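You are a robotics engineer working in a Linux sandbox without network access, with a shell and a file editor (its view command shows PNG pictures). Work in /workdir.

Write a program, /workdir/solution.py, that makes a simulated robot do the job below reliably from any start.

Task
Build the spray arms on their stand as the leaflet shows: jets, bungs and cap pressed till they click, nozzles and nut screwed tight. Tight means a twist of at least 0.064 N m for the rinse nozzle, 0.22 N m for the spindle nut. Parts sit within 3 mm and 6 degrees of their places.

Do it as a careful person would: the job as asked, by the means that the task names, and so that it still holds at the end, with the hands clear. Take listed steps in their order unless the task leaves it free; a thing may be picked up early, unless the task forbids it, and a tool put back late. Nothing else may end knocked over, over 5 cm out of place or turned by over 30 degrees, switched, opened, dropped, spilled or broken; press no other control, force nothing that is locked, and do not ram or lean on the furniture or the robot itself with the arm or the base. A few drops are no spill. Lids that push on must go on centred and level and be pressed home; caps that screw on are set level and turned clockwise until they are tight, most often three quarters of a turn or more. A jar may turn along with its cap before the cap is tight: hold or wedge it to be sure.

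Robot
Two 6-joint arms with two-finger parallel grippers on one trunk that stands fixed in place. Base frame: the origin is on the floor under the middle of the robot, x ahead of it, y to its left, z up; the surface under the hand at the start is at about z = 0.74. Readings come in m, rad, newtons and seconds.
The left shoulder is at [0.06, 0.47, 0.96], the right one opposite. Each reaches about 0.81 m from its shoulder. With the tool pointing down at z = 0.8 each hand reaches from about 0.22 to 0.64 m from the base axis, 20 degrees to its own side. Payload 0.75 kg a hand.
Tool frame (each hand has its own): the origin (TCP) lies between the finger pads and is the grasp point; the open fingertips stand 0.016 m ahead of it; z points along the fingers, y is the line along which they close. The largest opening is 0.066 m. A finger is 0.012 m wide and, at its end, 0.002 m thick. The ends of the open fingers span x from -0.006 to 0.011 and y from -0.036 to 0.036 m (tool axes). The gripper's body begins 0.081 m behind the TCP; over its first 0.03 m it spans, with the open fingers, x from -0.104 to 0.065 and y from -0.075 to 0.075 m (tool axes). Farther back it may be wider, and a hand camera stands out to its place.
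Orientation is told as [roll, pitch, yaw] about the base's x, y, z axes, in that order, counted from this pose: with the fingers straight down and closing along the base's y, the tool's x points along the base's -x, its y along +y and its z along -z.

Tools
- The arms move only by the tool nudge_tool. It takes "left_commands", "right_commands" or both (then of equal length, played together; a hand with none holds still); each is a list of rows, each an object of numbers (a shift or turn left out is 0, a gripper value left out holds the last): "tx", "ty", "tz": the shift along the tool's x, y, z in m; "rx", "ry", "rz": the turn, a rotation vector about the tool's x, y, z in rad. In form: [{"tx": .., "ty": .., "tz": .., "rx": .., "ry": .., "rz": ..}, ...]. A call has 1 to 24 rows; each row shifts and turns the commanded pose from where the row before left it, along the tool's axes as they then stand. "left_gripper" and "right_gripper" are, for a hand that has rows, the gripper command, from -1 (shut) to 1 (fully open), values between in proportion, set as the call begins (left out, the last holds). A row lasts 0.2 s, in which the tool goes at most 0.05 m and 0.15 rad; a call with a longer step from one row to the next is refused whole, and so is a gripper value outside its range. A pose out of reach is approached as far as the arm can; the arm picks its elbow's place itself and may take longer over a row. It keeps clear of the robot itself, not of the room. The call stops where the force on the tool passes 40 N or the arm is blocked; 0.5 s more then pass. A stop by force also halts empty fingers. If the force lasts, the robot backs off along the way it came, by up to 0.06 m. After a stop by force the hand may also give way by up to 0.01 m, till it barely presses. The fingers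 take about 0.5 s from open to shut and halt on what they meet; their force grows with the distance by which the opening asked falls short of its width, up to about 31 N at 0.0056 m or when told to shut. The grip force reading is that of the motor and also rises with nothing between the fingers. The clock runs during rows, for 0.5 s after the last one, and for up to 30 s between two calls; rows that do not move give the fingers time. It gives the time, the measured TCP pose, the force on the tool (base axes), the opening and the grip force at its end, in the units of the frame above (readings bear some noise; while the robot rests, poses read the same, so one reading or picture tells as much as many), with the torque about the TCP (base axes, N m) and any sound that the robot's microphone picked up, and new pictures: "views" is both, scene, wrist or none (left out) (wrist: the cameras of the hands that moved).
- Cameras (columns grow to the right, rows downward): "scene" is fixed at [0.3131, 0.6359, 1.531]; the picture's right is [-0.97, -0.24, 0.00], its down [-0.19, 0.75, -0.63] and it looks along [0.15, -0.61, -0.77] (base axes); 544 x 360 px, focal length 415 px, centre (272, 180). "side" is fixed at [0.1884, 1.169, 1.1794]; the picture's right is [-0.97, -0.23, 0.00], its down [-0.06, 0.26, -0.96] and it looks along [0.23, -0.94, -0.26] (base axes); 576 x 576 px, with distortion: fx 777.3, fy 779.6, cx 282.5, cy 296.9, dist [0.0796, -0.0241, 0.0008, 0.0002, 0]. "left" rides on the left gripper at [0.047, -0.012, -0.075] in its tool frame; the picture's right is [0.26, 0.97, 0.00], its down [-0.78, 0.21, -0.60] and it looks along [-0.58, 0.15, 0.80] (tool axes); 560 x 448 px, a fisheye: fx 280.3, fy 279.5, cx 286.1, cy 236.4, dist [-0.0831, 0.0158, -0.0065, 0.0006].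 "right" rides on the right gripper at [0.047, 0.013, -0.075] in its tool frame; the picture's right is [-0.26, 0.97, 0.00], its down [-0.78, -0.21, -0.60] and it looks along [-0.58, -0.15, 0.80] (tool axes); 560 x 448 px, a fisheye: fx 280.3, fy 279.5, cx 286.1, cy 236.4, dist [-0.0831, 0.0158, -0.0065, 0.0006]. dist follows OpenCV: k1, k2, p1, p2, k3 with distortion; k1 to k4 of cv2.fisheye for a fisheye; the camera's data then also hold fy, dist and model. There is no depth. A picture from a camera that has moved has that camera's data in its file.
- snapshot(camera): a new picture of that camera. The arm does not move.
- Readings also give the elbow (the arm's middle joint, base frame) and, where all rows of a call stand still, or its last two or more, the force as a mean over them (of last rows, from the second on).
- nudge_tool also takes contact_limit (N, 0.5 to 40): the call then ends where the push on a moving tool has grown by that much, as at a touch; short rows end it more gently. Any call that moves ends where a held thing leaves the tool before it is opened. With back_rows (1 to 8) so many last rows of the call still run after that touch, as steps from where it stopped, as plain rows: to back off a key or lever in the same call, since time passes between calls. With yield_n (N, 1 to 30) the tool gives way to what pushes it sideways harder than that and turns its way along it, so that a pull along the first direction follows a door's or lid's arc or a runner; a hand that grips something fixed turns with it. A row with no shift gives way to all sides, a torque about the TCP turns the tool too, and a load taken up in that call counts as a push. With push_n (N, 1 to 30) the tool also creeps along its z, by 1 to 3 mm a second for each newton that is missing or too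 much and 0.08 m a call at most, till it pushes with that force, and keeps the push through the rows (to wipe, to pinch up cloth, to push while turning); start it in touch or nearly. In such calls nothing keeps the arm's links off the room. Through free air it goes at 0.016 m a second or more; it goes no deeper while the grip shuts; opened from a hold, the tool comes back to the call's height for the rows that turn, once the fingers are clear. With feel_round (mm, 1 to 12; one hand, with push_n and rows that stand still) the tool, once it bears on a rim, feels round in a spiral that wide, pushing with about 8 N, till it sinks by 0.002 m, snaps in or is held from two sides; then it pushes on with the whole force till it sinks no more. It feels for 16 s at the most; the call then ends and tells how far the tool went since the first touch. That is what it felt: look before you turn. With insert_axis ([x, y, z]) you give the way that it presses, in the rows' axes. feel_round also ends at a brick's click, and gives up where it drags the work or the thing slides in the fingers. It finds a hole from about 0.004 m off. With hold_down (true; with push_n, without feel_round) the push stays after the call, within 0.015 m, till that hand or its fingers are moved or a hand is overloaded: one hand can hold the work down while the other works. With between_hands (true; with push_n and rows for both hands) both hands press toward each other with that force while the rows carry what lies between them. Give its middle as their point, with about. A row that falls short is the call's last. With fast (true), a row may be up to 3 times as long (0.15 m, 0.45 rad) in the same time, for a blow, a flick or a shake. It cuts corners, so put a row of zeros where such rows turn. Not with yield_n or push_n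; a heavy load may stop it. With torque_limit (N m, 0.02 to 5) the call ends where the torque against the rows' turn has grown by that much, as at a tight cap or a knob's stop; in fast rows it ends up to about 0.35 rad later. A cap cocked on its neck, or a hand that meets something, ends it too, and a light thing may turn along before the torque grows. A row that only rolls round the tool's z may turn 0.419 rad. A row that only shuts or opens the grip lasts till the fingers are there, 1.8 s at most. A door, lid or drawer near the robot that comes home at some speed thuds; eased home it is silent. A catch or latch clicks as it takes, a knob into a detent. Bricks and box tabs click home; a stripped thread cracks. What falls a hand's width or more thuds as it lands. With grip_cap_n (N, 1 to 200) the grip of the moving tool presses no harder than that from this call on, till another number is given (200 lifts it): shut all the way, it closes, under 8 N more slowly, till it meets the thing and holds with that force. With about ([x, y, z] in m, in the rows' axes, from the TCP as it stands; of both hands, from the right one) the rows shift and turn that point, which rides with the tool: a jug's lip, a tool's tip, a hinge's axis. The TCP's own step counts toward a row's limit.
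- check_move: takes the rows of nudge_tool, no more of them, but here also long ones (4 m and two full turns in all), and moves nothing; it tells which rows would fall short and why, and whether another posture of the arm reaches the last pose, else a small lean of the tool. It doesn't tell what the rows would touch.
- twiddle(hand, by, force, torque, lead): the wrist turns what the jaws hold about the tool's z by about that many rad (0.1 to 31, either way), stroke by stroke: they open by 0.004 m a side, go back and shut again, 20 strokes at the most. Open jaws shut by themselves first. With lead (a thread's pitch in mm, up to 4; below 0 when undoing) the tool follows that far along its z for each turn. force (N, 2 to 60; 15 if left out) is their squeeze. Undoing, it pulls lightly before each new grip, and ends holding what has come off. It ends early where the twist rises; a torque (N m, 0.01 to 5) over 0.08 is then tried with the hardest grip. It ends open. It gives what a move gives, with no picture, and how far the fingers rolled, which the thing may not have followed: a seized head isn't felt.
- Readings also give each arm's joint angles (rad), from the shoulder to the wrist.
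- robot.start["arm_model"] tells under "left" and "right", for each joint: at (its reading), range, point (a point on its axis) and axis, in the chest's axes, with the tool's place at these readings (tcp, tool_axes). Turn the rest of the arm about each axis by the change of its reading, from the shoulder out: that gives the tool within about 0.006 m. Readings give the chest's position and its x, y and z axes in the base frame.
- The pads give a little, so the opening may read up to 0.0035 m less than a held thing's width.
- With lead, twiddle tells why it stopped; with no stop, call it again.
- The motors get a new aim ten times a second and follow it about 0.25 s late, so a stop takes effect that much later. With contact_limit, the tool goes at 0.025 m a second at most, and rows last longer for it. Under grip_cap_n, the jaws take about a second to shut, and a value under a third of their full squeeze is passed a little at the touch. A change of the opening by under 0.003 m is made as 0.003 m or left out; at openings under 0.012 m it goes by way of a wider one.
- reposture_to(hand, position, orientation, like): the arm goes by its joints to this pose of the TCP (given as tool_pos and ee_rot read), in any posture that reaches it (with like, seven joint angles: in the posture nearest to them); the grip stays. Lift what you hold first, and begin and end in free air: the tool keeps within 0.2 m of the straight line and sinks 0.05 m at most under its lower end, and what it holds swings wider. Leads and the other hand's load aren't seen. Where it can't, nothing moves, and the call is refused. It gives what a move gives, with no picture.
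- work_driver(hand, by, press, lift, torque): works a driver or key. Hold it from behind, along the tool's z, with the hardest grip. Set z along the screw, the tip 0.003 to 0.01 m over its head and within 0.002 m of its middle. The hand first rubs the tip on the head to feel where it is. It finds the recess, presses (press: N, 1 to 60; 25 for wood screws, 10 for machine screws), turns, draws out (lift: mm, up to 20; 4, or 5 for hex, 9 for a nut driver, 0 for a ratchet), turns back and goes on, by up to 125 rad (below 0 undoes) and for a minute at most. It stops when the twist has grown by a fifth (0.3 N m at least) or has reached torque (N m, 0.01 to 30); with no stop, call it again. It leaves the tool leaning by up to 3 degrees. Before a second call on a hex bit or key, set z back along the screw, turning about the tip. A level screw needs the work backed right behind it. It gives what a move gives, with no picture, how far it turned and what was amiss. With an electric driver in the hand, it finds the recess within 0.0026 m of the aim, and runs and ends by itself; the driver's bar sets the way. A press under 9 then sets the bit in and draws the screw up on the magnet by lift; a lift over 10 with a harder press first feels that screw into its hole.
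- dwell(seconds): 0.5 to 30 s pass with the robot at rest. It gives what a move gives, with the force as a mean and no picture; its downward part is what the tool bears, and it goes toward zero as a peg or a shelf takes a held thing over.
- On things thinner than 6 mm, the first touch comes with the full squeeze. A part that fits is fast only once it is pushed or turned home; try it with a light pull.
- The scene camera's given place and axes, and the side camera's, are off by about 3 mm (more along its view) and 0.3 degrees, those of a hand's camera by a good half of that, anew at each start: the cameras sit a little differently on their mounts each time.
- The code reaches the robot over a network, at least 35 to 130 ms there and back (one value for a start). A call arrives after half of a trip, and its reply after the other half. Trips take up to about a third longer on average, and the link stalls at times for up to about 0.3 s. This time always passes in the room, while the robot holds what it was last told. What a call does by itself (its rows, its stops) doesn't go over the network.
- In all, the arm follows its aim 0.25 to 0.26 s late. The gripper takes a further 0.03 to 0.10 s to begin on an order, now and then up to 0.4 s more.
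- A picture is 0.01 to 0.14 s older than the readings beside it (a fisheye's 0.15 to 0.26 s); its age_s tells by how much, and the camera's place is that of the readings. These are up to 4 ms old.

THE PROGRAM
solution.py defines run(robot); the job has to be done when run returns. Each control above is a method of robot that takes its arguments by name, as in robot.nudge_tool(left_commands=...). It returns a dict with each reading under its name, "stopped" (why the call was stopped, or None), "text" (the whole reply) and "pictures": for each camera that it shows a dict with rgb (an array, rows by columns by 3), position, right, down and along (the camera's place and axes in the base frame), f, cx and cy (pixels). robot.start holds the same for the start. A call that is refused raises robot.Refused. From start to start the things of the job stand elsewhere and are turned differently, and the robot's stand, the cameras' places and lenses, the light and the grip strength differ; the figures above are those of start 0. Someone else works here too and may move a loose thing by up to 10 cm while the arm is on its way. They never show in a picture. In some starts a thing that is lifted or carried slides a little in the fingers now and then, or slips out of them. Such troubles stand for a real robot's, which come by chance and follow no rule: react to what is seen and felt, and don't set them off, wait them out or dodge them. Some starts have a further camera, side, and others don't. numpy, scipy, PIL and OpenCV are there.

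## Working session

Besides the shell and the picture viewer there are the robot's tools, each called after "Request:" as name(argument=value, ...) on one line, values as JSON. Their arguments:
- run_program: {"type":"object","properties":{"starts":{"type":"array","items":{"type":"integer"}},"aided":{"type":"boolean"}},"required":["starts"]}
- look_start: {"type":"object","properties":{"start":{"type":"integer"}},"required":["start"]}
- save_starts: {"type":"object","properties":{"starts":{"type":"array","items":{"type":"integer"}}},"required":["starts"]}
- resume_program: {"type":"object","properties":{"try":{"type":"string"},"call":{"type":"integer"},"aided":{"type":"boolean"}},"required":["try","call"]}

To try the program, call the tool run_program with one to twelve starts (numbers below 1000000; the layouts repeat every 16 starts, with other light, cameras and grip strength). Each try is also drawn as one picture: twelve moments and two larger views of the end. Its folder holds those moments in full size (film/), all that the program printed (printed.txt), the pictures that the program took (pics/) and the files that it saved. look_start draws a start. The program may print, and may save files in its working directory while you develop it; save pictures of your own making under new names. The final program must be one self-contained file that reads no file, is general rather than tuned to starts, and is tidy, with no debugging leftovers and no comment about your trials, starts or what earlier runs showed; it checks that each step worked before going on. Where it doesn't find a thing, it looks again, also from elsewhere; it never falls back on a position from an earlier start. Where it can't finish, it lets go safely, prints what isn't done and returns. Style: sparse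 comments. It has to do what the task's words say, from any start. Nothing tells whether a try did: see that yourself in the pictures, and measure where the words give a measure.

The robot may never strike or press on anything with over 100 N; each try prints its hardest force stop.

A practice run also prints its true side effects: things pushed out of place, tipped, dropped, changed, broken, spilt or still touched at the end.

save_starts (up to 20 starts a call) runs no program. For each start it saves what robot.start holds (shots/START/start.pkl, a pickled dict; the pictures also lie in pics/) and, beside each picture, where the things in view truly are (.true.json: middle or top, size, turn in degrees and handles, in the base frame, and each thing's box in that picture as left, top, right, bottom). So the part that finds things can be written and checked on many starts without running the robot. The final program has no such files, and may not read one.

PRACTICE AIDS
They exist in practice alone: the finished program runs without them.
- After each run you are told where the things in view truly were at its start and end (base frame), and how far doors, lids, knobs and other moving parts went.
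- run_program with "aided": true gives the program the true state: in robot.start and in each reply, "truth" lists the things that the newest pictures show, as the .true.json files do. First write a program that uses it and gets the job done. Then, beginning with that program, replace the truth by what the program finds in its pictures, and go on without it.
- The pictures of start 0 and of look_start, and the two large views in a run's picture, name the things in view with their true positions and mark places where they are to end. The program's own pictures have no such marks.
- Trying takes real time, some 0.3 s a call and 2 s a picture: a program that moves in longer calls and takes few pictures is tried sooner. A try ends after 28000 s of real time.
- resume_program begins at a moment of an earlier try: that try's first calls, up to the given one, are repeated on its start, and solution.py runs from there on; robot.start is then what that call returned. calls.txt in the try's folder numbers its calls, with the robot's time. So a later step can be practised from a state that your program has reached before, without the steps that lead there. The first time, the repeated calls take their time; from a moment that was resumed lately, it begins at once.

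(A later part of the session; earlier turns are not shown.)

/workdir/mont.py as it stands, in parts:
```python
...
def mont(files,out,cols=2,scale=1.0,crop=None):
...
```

View /workdir/v/w.png

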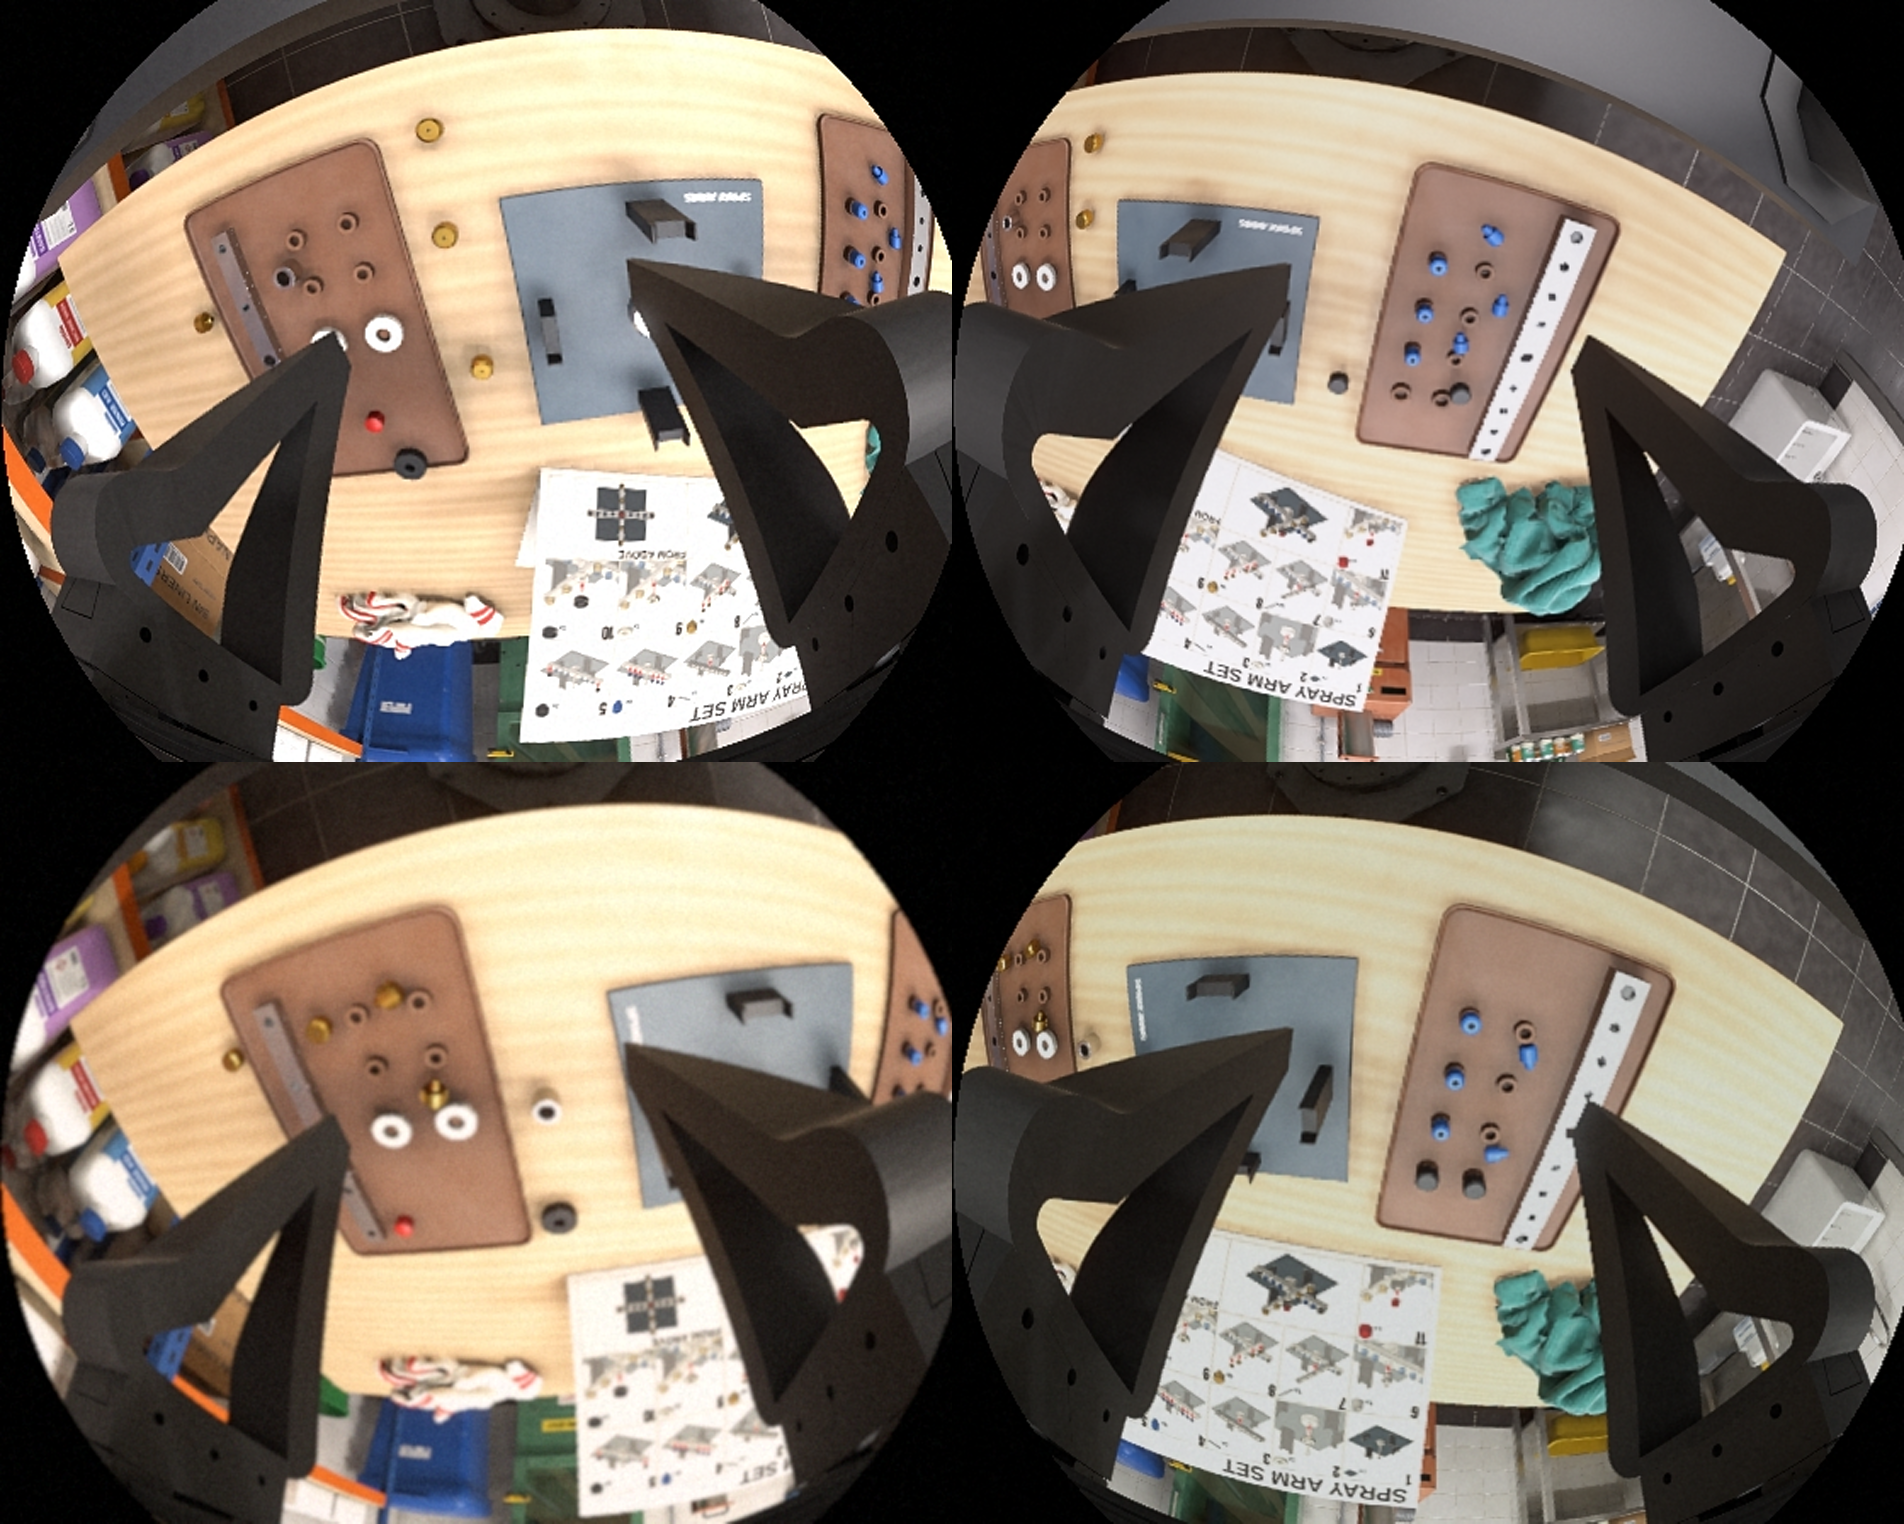

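View /workdir/v/sides.png

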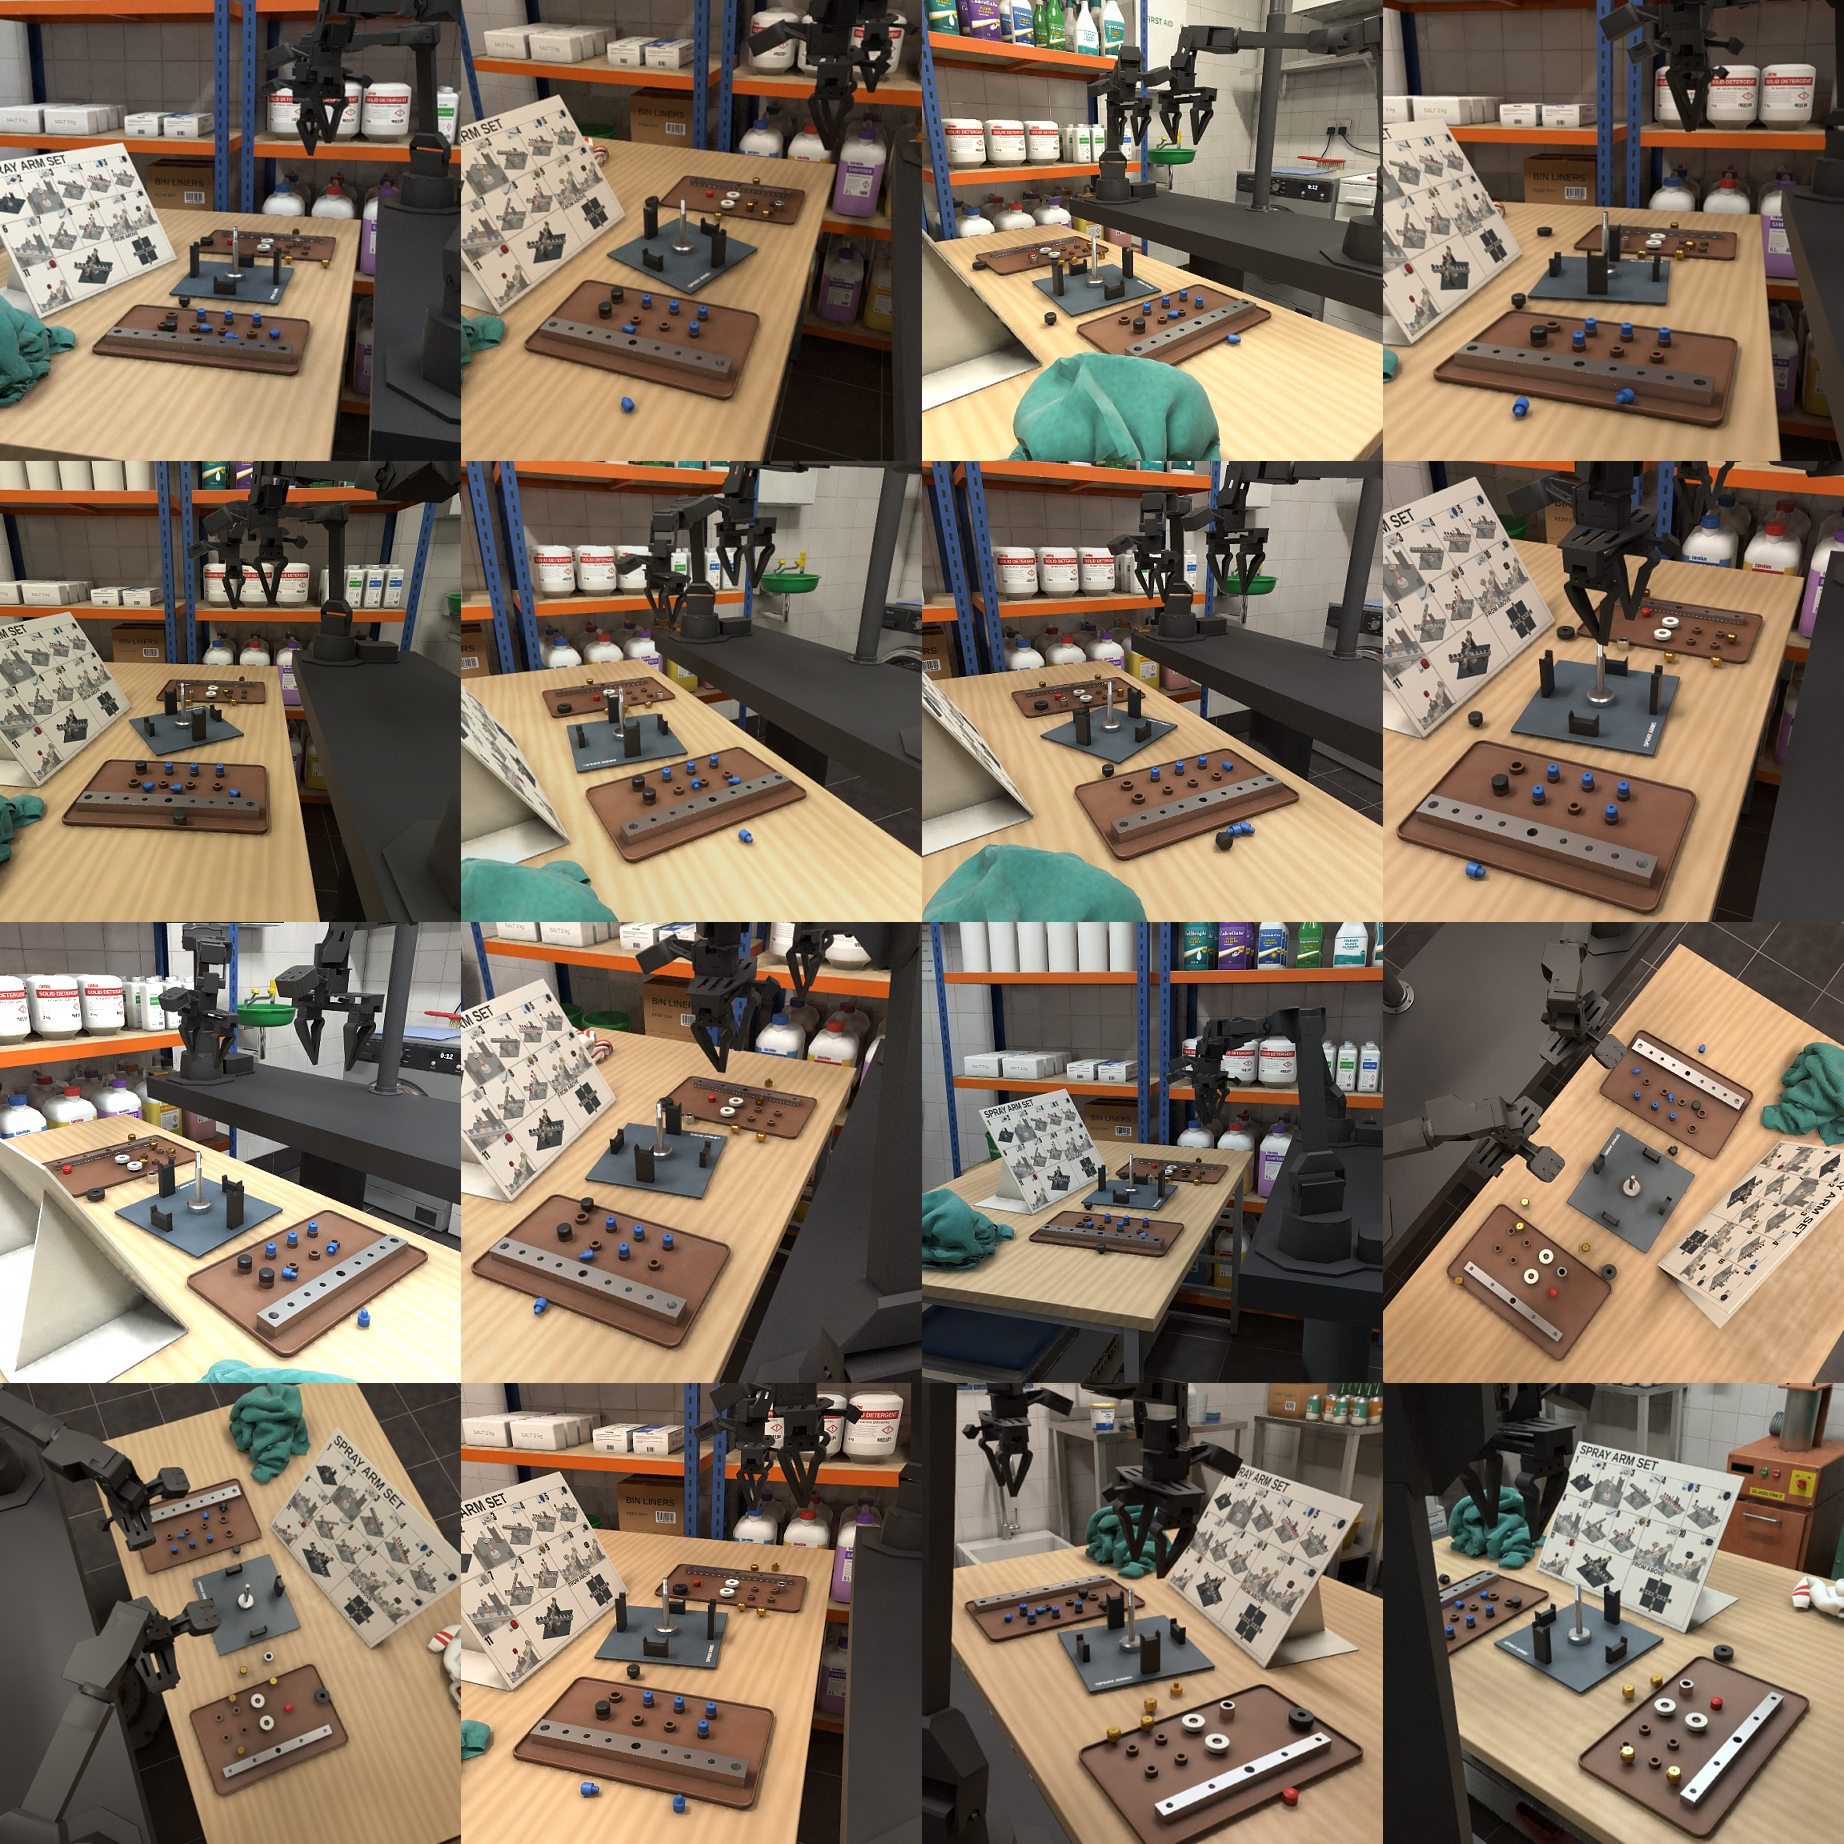

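```bash
cd /workdir; cat > solution.py <<'E'
import numpy as np, cv2, pickle
from scipy.spatial.transform import Rotation as Rot
R0=np.diag([-1.,1,-1])
def rot(rpy): return Rot.from_euler('xyz',rpy).as_matrix()@R0
def run(robot):
    st=dict(robot.start)
    print([a for a in dir(robot) if not a.startswith('_')])
    def go(hand,p,rpy,views=None,show=False):
        nonlocal st
        R=rot(st[hand+'_ee_rot']); P=np.array(st[hand+'_tool_pos'])
        Rg=rot(rpy); d=np.array(p)-P; w=Rot.from_matrix(R.T@Rg).as_rotvec()
        n=int(max(1,np.ceil(np.linalg.norm(d)/0.03),np.ceil(np.linalg.norm(w)/0.12)))
        rows=[]
        for i in range(n):
            Ri=R@Rot.from_rotvec(w*i/n).as_matrix()
            t=Ri.T@d/n
            rows.append(dict(zip(('tx','ty','tz','rx','ry','rz'),map(float,[*t,*(w/n)]))))
        rows.append({})
        kw={hand+'_commands':rows}
        if views: kw['views']=views
        r=robot.nudge_tool(**kw); st.update(r)
        print(hand,'goal',p,rpy,'->',r[hand+'_tool_pos'],r[hand+'_ee_rot'],r['stopped'],r[hand+'_contact_force'])
        if show: print(r['text']); print(r.keys())
        return r
    go('left',[0.45,0.10,0.98],[0,-0.3,-0.3],'wrist',True)
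    go('left',[0.58,0.10,0.95],[0,-0.45,-0.3],'wrist')
    go('left',[0.62,0.12,0.97],[0,-0.45,-0.3],'wrist')
    go('left',[0.62,0.02,0.97],[0,-0.45,-0.3],'wrist')
    go('left',[0.60,-0.06,0.97],[0,-0.45,-0.3],'wrist')
    go('left',[0.60,-0.06,0.89],[0,-0.45,-0.3],'wrist')
    go('left',[0.60,0.02,0.89],[0,-0.45,-0.3],'wrist')
    go('left',[0.60,0.12,0.89],[0,-0.45,-0.3],'both')
    go('left',[0.45,0.2,0.95],[0,0,0],'wrist')
    go('left',[0.42,0.2,0.82],[0,0,0],'wrist')
    go('left',[0.42,0.2,0.79],[0,0,0],'wrist')
    go('left',[0.42,0.25,0.95],[0,0,0],'wrist')
    go('right',[0.42,-0.3,0.95],[0,0,0],'wrist')
    go('right',[0.42,-0.3,0.82],[0,0,0],'wrist')
    go('right',[0.53,-0.3,0.79],[0,0,0],'wrist')
    go('right',[0.42,-0.15,0.92],[0,0,0],'wrist')
    go('right',[0.40,-0.05,0.90],[0,0,0],'wrist')
    r=robot.snapshot(camera='scene'); print(r['text'], r.keys())
E
```

```text
(no output)
```

Request:
run_program(starts=[0], aided=true)

```text
start 0: the program ran to its end; ended at 27 s after 18 calls; force stops 0; side effects: none; picture: runs/003_start0/film.png
truly, at the start (base frame, m): spindle stand middle [0.46, -0.044, 0.801], turned -90.0 degrees; wide wash arm middle [0.446, 0.291, 0.753], turned 0.0 degrees; narrow rinse arm middle [0.44, -0.387, 0.751], turned 0.0 degrees; bearing ring middle [0.44, -0.268, 0.755], turned 90.0 degrees; bearing ring middle [0.44, -0.322, 0.755], turned 90.0 degrees; spacer sleeve middle [0.366, -0.335, 0.754], turned 13.0 degrees; wash jet middle [0.333, 0.218, 0.751], turned -66.0 degrees; wash jet middle [0.371, 0.179, 0.756], turned 90.0 degrees; wash jet middle [0.4, 0.249, 0.751], turned -153.0 degrees; wash jet middle [0.421, 0.179, 0.756], turned 90.0 degrees; wash jet middle [0.45,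 0.223, 0.751], turned -123.0 degrees; wash jet middle [0.471, 0.179, 0.756], turned 90.0 degrees; end bung middle [0.508, 0.24, 0.754], turned -103.0 degrees; end bung middle [0.524, 0.112, 0.75], turned 56.0 degrees; rinse nozzle middle [0.284, -0.188, 0.75], turned 81.0 degrees; rinse nozzle middle [0.385, -0.449, 0.749], turned -178.0 degrees
truly, at the end (base frame, m): spindle stand middle [0.46, -0.044, 0.801], turned -90.0 degrees; wide wash arm middle [0.446, 0.291, 0.753], turned 0.0 degrees; narrow rinse arm middle [0.44, -0.387, 0.751], turned 0.0 degrees; bearing ring middle [0.44, -0.268, 0.755], turned 90.0 degrees; bearing ring middle [0.44, -0.322, 0.755], turned 90.0 degrees; spacer sleeve middle [0.366, -0.335, 0.754], turned 13.0 degrees; wash jet middle [0.333, 0.218, 0.751], turned -66.0 degrees; wash jet middle [0.371, 0.179, 0.756], turned 90.0 degrees; wash jet middle [0.4, 0.249, 0.751], turned -153.0 degrees; wash jet middle [0.421, 0.179, 0.756], turned 90.0 degrees; wash jet middle [0.45, 0.223, 0.751], turned -123.0 degrees; wash jet middle [0.471, 0.179, 0.756], turned 90.0 degrees; end bung middle [0.508, 0.24, 0.754], turned -103.0 degrees; end bung middle [0.524, 0.112, 0.75], turned 56.0 degrees; rinse nozzle middle [0.284, -0.188, 0.75], turned 81.0 degrees; rinse nozzle middle [0.385, -0.449, 0.749], turned -178.0 degrees
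l's z of: [3.491, -2.443]
chest position: [0.0001, -0.0001, 0.9602]
chest axes: [[1.0, 0.0, 0.0], [0.0, 1.0, 0.0], [0.0, 0.0, 1.0]]
dict_keys(['stopped', 'text', 'time', 'left_tool_pos', 'left_ee_rot', 'left_contact_force', 'left_ft_torque', 'left_grip_width', 'left_grip_force', 'left_joint angles', 'left_elbow', 'right_tool_pos', 'right_ee_rot', 'right_contact_force', 'right_ft_torque', 'right_grip_width', 'right_grip_force', 'right_joint angles', 'right_elbow', "left joints allow a turn about the tool's z of", 'chest position', 'chest axes', 'truth', 'pictures'])
left goal [0.58, 0.1, 0.95] [0, -0.45, -0.3] -> [0.5817, 0.0968, 0.9489] [-0.005, -0.45, -0.298] None [-4.8, 3.6, -0.2]
left goal [0.62, 0.12, 0.97] [0, -0.45, -0.3] -> [0.6189, 0.1199, 0.9709] [-0.003, -0.457, -0.295] None [-2.8, 1.4, 0.3]
left goal [0.62, 0.02, 0.97] [0, -0.45, -0.3] -> [0.6176, 0.1178, 0.9529] [0.005, -0.428, -0.304] None [1.0, 0.2, -1.5]
left goal [0.6, -0.06, 0.97] [0, -0.45, -0.3] -> [0.6164, 0.1158, 0.9515] [0.003, -0.428, -0.305] None [0.1, -0.6, -2.4]
left goal [0.6, -0.06, 0.89] [0, -0.45, -0.3] -> [0.6142, 0.1112, 0.9487] [0.003, -0.426, -0.305] None [0.6, -0.6, -2.1]
left goal [0.6, 0.02, 0.89] [0, -0.45, -0.3] -> [0.6113, 0.1037, 0.9433] [0.001, -0.429, -0.304] None [0.7, -0.8, -2.4]
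left goal [0.6, 0.12, 0.89] [0, -0.45, -0.3] -> [0.6005, 0.1191, 0.8918] [0.002, -0.452, -0.307] None [6.3, -4.4, -0.8]
left goal [0.45, 0.2, 0.95] [0, 0, 0] -> [0.4528, 0.1983, 0.953] [-0.009, -0.017, 0.004] None [4.4, -2.5, -0.3]
left goal [0.42, 0.2, 0.82] [0, 0, 0] -> [0.4228, 0.1988, 0.8326] [-0.014, -0.019, 0.007] None [-0.2, -0.6, 1.5]
left goal [0.42, 0.2, 0.79] [0, 0, 0] -> [0.4198, 0.1988, 0.7897] [0.002, 0.002, -0.002] None [0.7, -0.8, 1.0]
left goal [0.42, 0.25, 0.95] [0, 0, 0] -> [0.4156, 0.2541, 0.9343] [0.019, 0.03, -0.004] None [-0.6, -0.2, -2.6]
right goal [0.42, -0.3, 0.95] [0, 0, 0] -> [0.4189, -0.2974, 0.9533] [0.01, -0.005, -0.001] None [1.0, 1.3, 1.3]
right goal [0.42, -0.3, 0.82] [0, 0, 0] -> [0.4205, -0.3, 0.8201] [0.005, 0.003, 0.002] None [-0.4, -0.2, 1.5]
right goal [0.53, -0.3, 0.79] [0, 0, 0] -> [0.5278, -0.3016, 0.7848] [-0.001, 0.003, -0.002] None [-3.1, -0.7, 0.6]
right goal [0.42, -0.15, 0.92] [0, 0, 0] -> [0.418, -0.1524, 0.9066] [-0.026, 0.024, 0.005] None [0.9, 0.3, -1.8]
right goal [0.4, -0.05, 0.9] [0, 0, 0] -> [0.4027, -0.0477, 0.9148] [0.017, -0.02, -0.002] None [-3.0, -4.2, -0.2]
taken dict_keys(['stopped', 'text', 'taken', 'truth', 'pictures'])
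```

```bash
cd /workdir; ls runs/003_start0 runs/003_start0/*/; head -40 runs/003_start0/printed.txt; cat runs/003_start0/calls.txt | cut -c1-200
```

```text
runs/003_start0:
calls.txt
film
film.png
pics
printed.txt
solution.py

runs/003_start0/film/:
00_0s.png
01_5s.png
02_5s.png
03_10s.png
04_15s.png
05_15s.png
06_21s.png
07_21s.png
08_27s.png
09_27s.png
10_27s.png
11_27s.png

runs/003_start0/pics/:
000_left.json
000_left.png
000_right.json
000_right.png
000_scene.json
000_scene.png
000_side.json
000_side.png
001_left.json
001_left.png
002_left.json
002_left.png
003_left.json
003_left.png
005_left.json
005_left.png
006_left.json
006_left.png
007_left.json
007_left.png
008_left.json
008_left.png
009_left.json
009_left.png
009_scene.json
009_scene.png
010_left.json
010_left.png
011_left.json
011_left.png
012_left.json
012_left.png
014_left.json
014_left.png
015_right.json
015_right.png
016_right.json
016_right.png
018_right.json
018_right.png
019_right.json
019_right.png
020_right.json
020_right.png
022_scene.json
022_scene.png
['Refused', 'start']
left goal [0.45, 0.1, 0.98] [0, -0.3, -0.3] -> [0.449, 0.1016, 0.9808] [0.0, -0.292, -0.296] None [-3.6, 3.1, -0.5]
time: 2.5
left_tool_pos: [0.449, 0.1016, 0.9808]
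left_ee_rot: [0.0, -0.292, -0.296]
left_contact_force: [-3.6, 3.1, -0.5]
left_ft_torque: [-0.02, 0.06, 0.06]
left_grip_width: 0.0661
left_grip_force: 0.1
left_joint angles: [0.812, 0.461, 0.0, 1.21, -0.15, 1.22, 0.546]
left_elbow: [0.1891, 0.335, 1.202]
right_tool_pos: [0.3221, -0.144, 1.0203]
right_ee_rot: [-0.011, 0.007, 0.005]
right_contact_force: [0.5, -0.4, -0.2]
right_ft_torque: [-0.01, 0.02, 0.02]
right_grip_width: 0.0661
right_grip_force: 0.1
right_joint angles: [0.894, 0.213, 0.0, 1.426, 0.0, 1.515, 0.888]
right_elbow: [0.1359, -0.3749, 1.241]
left joints allow a turn about the tool's z of: [3.491, -2.443]
chest position: [0.0001, -0.0001, 0.9602]
chest axes: [[1.0, 0.0, 0.0], [0.0, 1.0, 0.0], [0.0, 0.0, 1.0]]
dict_keys(['stopped', 'text', 'time', 'left_tool_pos', 'left_ee_rot', 'left_contact_force', 'left_ft_torque', 'left_grip_width', 'left_grip_force', 'left_joint angles', 'left_elbow', 'right_tool_pos', 'right_ee_rot', 'right_contact_force', 'right_ft_torque', 'right_grip_width', 'right_grip_force', 'right_joint angles', 'right_elbow', "left joints allow a turn about the tool's z of", 'chest position', 'chest axes', 'truth', 'pictures'])
left goal [0.58, 0.1, 0.95] [0, -0.45, -0.3] -> [0.5817, 0.0968, 0.9489] [-0.005, -0.45, -0.298] None [-4.8, 3.6, -0.2]
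left goal [0.62, 0.12, 0.97] [0, -0.45, -0.3] -> [0.6189, 0.1199, 0.9709] [-0.003, -0.457, -0.295] None [-2.8, 1.4, 0.3]
left goal [0.62, 0.02, 0.97] [0, -0.45, -0.3] -> [0.6176, 0.1178, 0.9529] [0.005, -0.428, -0.304] None [1.0, 0.2, -1.5]
left goal [0.6, -0.06, 0.97] [0, -0.45, -0.3] -> [0.6164, 0.1158, 0.9515] [0.003, -0.428, -0.305] None [0.1, -0.6, -2.4]
left goal [0.6, -0.06, 0.89] [0, -0.45, -0.3] -> [0.6142, 0.1112, 0.9487] [0.003, -0.426, -0.305] None [0.6, -0.6, -2.1]
left goal [0.6, 0.02, 0.89] [0, -0.45, -0.3] -> [0.6113, 0.1037, 0.9433] [0.001, -0.429, -0.304] None [0.7, -0.8, -2.4]
left goal [0.6, 0.12, 0.89] [0, -0.45, -0.3] -> [0.6005, 0.1191, 0.8918] [0.002, -0.452, -0.307] None [6.3, -4.4, -0.8]
left goal [0.45, 0.2, 0.95] [0, 0, 0] -> [0.4528, 0.1983, 0.953] [-0.009, -0.017, 0.004] None [4.4, -2.5, -0.3]
left goal [0.42, 0.2, 0.82] [0, 0, 0] -> [0.4228, 0.1988, 0.8326] [-0.014, -0.019, 0.007] None [-0.2, -0.6, 1.5]
left goal [0.42, 0.2, 0.79] [0, 0, 0] -> [0.4198, 0.1988, 0.7897] [0.002, 0.002, -0.002] None [0.7, -0.8, 1.0]
left goal [0.42, 0.25, 0.95] [0, 0, 0] -> [0.4156, 0.2541, 0.9343] [0.019, 0.03, -0.004] None [-0.6, -0.2, -2.6]
right goal [0.42, -0.3, 0.95] [0, 0, 0] -> [0.4189, -0.2974, 0.9533] [0.01, -0.005, -0.001] None [1.0, 1.3, 1.3]
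right goal [0.42, -0.3, 0.82] [0, 0, 0] -> [0.4205, -0.3, 0.8201] [0.005, 0.003, 0.002] None [-0.4, -0.2, 1.5]
right goal [0.53, -0.3, 0.79] [0, 0, 0] -> [0.5278, -0.3016, 0.7848] [-0.001, 0.003, -0.002] None [-3.1, -0.7, 0.6]
right goal [0.42, -0.15, 0.92] [0, 0, 0] -> [0.418, -0.1524, 0.9066] [-0.026, 0.024, 0.005] None [0.9, 0.3, -1.8]
right goal [0.4, -0.05, 0.9] [0, 0, 0] -> [0.4027, -0.0477, 0.9148] [0.017, -0.02, -0.002] None [-3.0, -4.2, -0.2]
taken dict_keys(['stopped', 'text', 'taken', 'truth', 'pictures'])
1 2.5 s nudge_tool
2 4.5 s nudge_tool
3 5.5 s nudge_tool
4 6.3 s nudge_tool
5 7.2 s nudge_tool
6 8.0 s nudge_tool
7 8.8 s nudge_tool
8 10.1 s nudge_tool
9 12.3 s nudge_tool
10 14.1 s nudge_tool
11 15.3 s nudge_tool
12 17.4 s nudge_tool
13 19.6 s nudge_tool
14 21.4 s nudge_tool
15 23.0 s nudge_tool
16 25.4 s nudge_tool
17 27.1 s nudge_tool
18 27.2 s snapshot
```

```bash
cd /workdir; cat > und.py <<'E'
import cv2, numpy as np, json
def undist(path,f=500,size=(1000,800),look=None,flip=True):
    im=cv2.imread(path); c=json.load(open(path[:-4]+'.json'))
    K=np.array([[c['f'],0,c['cx']],[0,c['fy'],c['cy']],[0,0,1]]); D=np.array(c['dist'])
    P=np.array([[f,0,size[0]/2],[0,f,size[1]/2],[0,0,1]])
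    R=np.eye(3) if look is None else cv2.Rodrigues(np.array(look,float))[0]
    m1,m2=cv2.fisheye.initUndistortRectifyMap(K,D,R,P,size,cv2.CV_32FC1)
    o=cv2.remap(im,m1,m2,cv2.INTER_CUBIC)
    return o[::-1,::-1].copy() if flip else o
E
python3 -c "
from und import *; from mont import *
mont([undist(f'runs/003_start0/pics/{n}_left.png',520,(950,760)) for n in ('002','003','008','009')],'v/a.png',2)
"
python3 -c "
import pickle,numpy as np
for s in range(16):
    d=pickle.load(open(f'shots/{s}/start.pkl','rb'))
    print(s,d['chest position'],[d['arm_model'][h]['point'][0] for h in ('left','right')],d['left_tool_pos'],d['right_tool_pos'],list(d['pictures']),d['pictures']['left']['rgb'].shape,d['pictures']['left']['f'],d['pictures']['right']['f'],d['pictures']['left'].get('model'),d['pictures']['scene']['rgb'].shape)
"
```

```text
0 [0.0001, -0.0001, 0.9602] [[0.06, 0.47, -0.048], [0.06, -0.47, -0.0481]] [0.2605, 0.1257, 1.0773] [0.322, -0.144, 1.0203] ['scene', 'right', 'left', 'side'] (448, 560, 3) 280.3 280.3 fisheye (360, 544, 3)
1 [-0.0, -0.0002, 0.9599] [[0.06, 0.47, -0.048], [0.06, -0.47, -0.048]] [0.3084, 0.1721, 1.0637] [0.2666, -0.1108, 1.0795] ['scene', 'right', 'left', 'side'] (448, 560, 3) 280.3 280.3 fisheye (360, 544, 3)
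2 [-0.0001, -0.0001, 0.9601] [[0.06, 0.47, -0.048], [0.06, -0.47, -0.0481]] [0.2649, 0.1158, 1.0773] [0.2732, -0.0927, 1.0677] ['scene', 'right', 'left', 'side'] (448, 560, 3) 280.3 280.3 fisheye (360, 544, 3)
3 [-0.0, -0.0, 0.9601] [[0.06, 0.47, -0.0481], [0.06, -0.47, -0.048]] [0.3409, 0.0913, 1.0271] [0.3692, -0.1943, 1.0073] ['scene', 'right', 'left', 'side'] (448, 560, 3) 280.3 280.3 fisheye (360, 544, 3)
4 [0.0001, -0.0001, 0.96] [[0.06, 0.47, -0.048], [0.06, -0.47, -0.048]] [0.2811, 0.0668, 1.0835] [0.3649, -0.2021, 1.0418] ['scene', 'right', 'left', 'side'] (448, 560, 3) 280.3 280.3 fisheye (360, 544, 3)
5 [-0.0001, -0.0001, 0.9601] [[0.06, 0.47, -0.0481], [0.06, -0.47, -0.048]] [0.2658, 0.1133, 1.0813] [0.3335, -0.1145, 0.9826] ['scene', 'right', 'left', 'side'] (448, 560, 3) 280.3 280.3 fisheye (360, 544, 3)
6 [0.0, 0.0, 0.9599] [[0.06, 0.47, -0.0481], [0.06, -0.47, -0.048]] [0.2734, 0.0937, 1.0636] [0.3294, -0.1259, 1.0238] ['scene', 'right', 'left', 'side'] (448, 560, 3) 280.3 280.3 fisheye (360, 544, 3)
7 [-0.0, 0.0001, 0.9598] [[0.06, 0.47, -0.048], [0.06, -0.47, -0.0481]] [0.3756, 0.1815, 1.0061] [0.3691, -0.1935, 1.0212] ['scene', 'right', 'left', 'side'] (448, 560, 3) 280.3 280.3 fisheye (360, 544, 3)
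8 [0.0001, 0.0, 0.9599] [[0.06, 0.47, -0.048], [0.06, -0.47, -0.0481]] [0.3478, 0.2307, 1.0263] [0.3383, -0.0964, 0.9836] ['scene', 'right', 'left', 'side'] (448, 560, 3) 280.3 280.3 fisheye (360, 544, 3)
9 [0.0002, 0.0001, 0.9601] [[0.06, 0.47, -0.0481], [0.06, -0.47, -0.048]] [0.3273, 0.1325, 1.029] [0.2697, -0.1014, 1.0757] ['scene', 'right', 'left', 'side'] (448, 560, 3) 280.3 280.3 fisheye (360, 544, 3)
10 [-0.0001, -0.0002, 0.96] [[0.06, 0.47, -0.048], [0.06, -0.47, -0.0481]] [0.3242, 0.1401, 1.018] [0.3945, -0.1324, 0.9567] ['scene', 'right', 'left', 'side'] (448, 560, 3) 280.3 280.3 fisheye (360, 544, 3)
11 [-0.0001, -0.0001, 0.96] [[0.06, 0.47, -0.048], [0.06, -0.47, -0.0481]] [0.2794, 0.0723, 1.0594] [0.3165, -0.1568, 1.0813] ['scene', 'right', 'left', 'side'] (448, 560, 3) 280.3 280.3 fisheye (360, 544, 3)
12 [0.0, -0.0001, 0.96] [[0.06, 0.47, -0.0481], [0.06, -0.47, -0.048]] [0.341, 0.0908, 1.0197] [0.3081, -0.1725, 1.0533] ['scene', 'right', 'left', 'side'] (448, 560, 3) 280.3 280.3 fisheye (360, 544, 3)
13 [0.0002, -0.0001, 0.9602] [[0.06, 0.47, -0.048], [0.06, -0.47, -0.048]] [0.2706, 0.1003, 1.0746] [0.3765, -0.1792, 0.9935] ['scene', 'right', 'left', 'side'] (448, 560, 3) 280.3 280.3 fisheye (360, 544, 3)
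14 [-0.0002, -0.0, 0.9601] [[0.06, 0.47, -0.0481], [0.06, -0.47, -0.048]] [0.3326, 0.1178, 1.0322] [0.4033, -0.2165, 0.9895] ['scene', 'right', 'left', 'side'] (448, 560, 3) 280.3 280.3 fisheye (360, 544, 3)
15 [-0.0002, -0.0, 0.9599] [[0.06, 0.47, -0.048], [0.06, -0.47, -0.0481]] [0.2738, 0.0923, 1.0574] [0.3451, -0.2348, 1.0861] ['scene', 'right', 'left', 'side'] (448, 560, 3) 280.3 280.3 fisheye (360, 544, 3)
```

View /workdir/v/a.png

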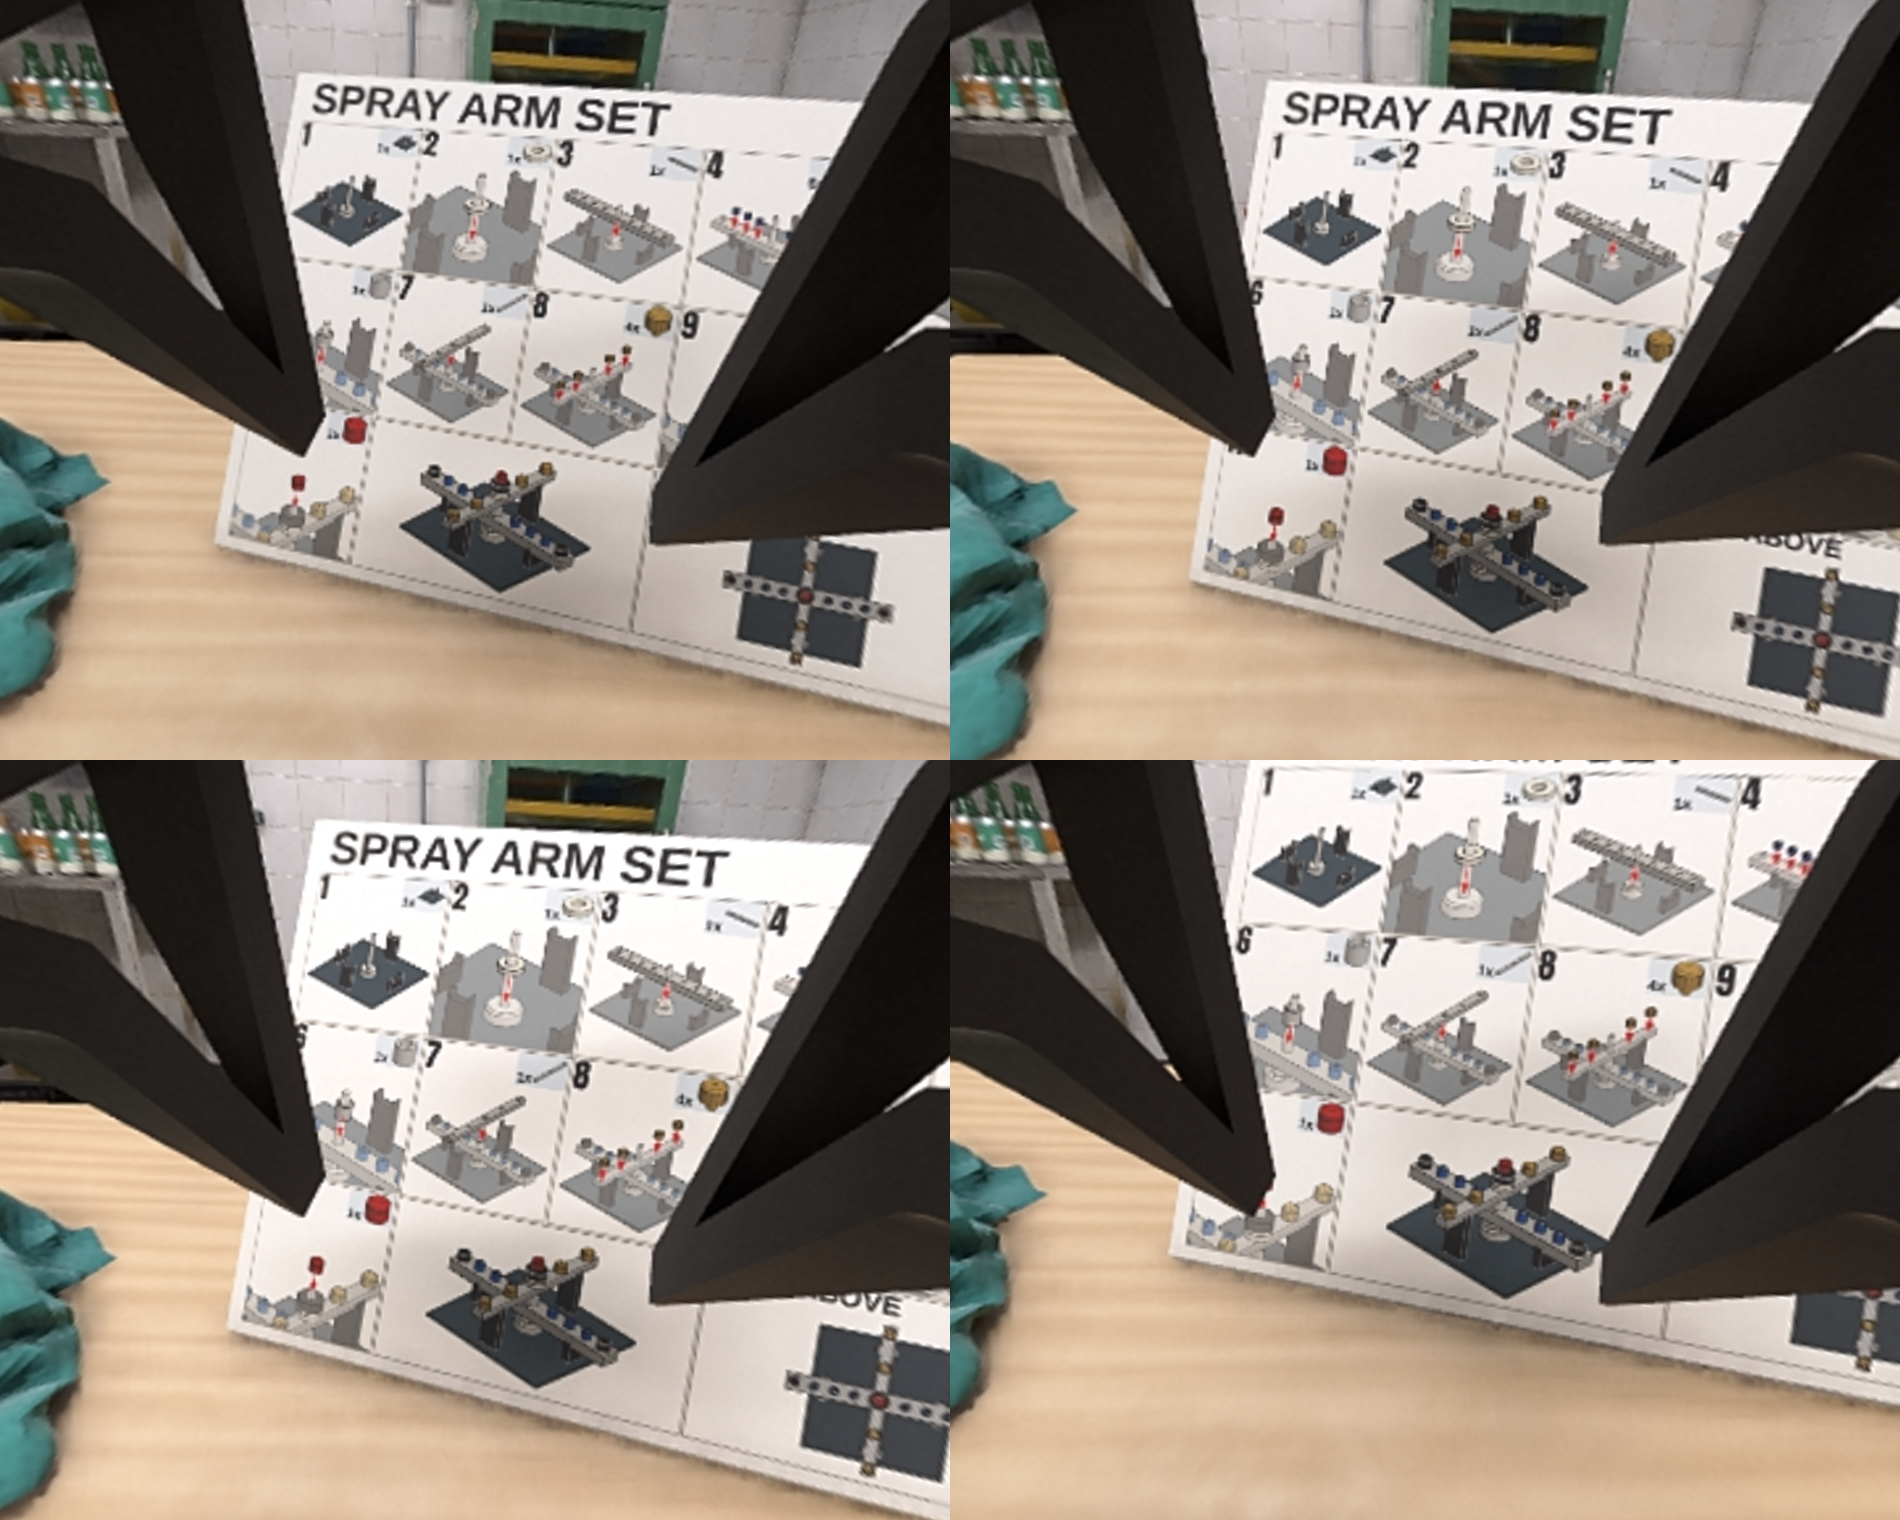

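```bash
cd /workdir; python3 -c "
from und import *; from mont import *
P='runs/003_start0/pics/'
mont([undist(P+n+'.png',430,(950,760),look=[-0.15,0,0]) for n in ('012_left','016_right','018_right','020_right')],'v/a.png',2)
"
```

```text
(no output)
```

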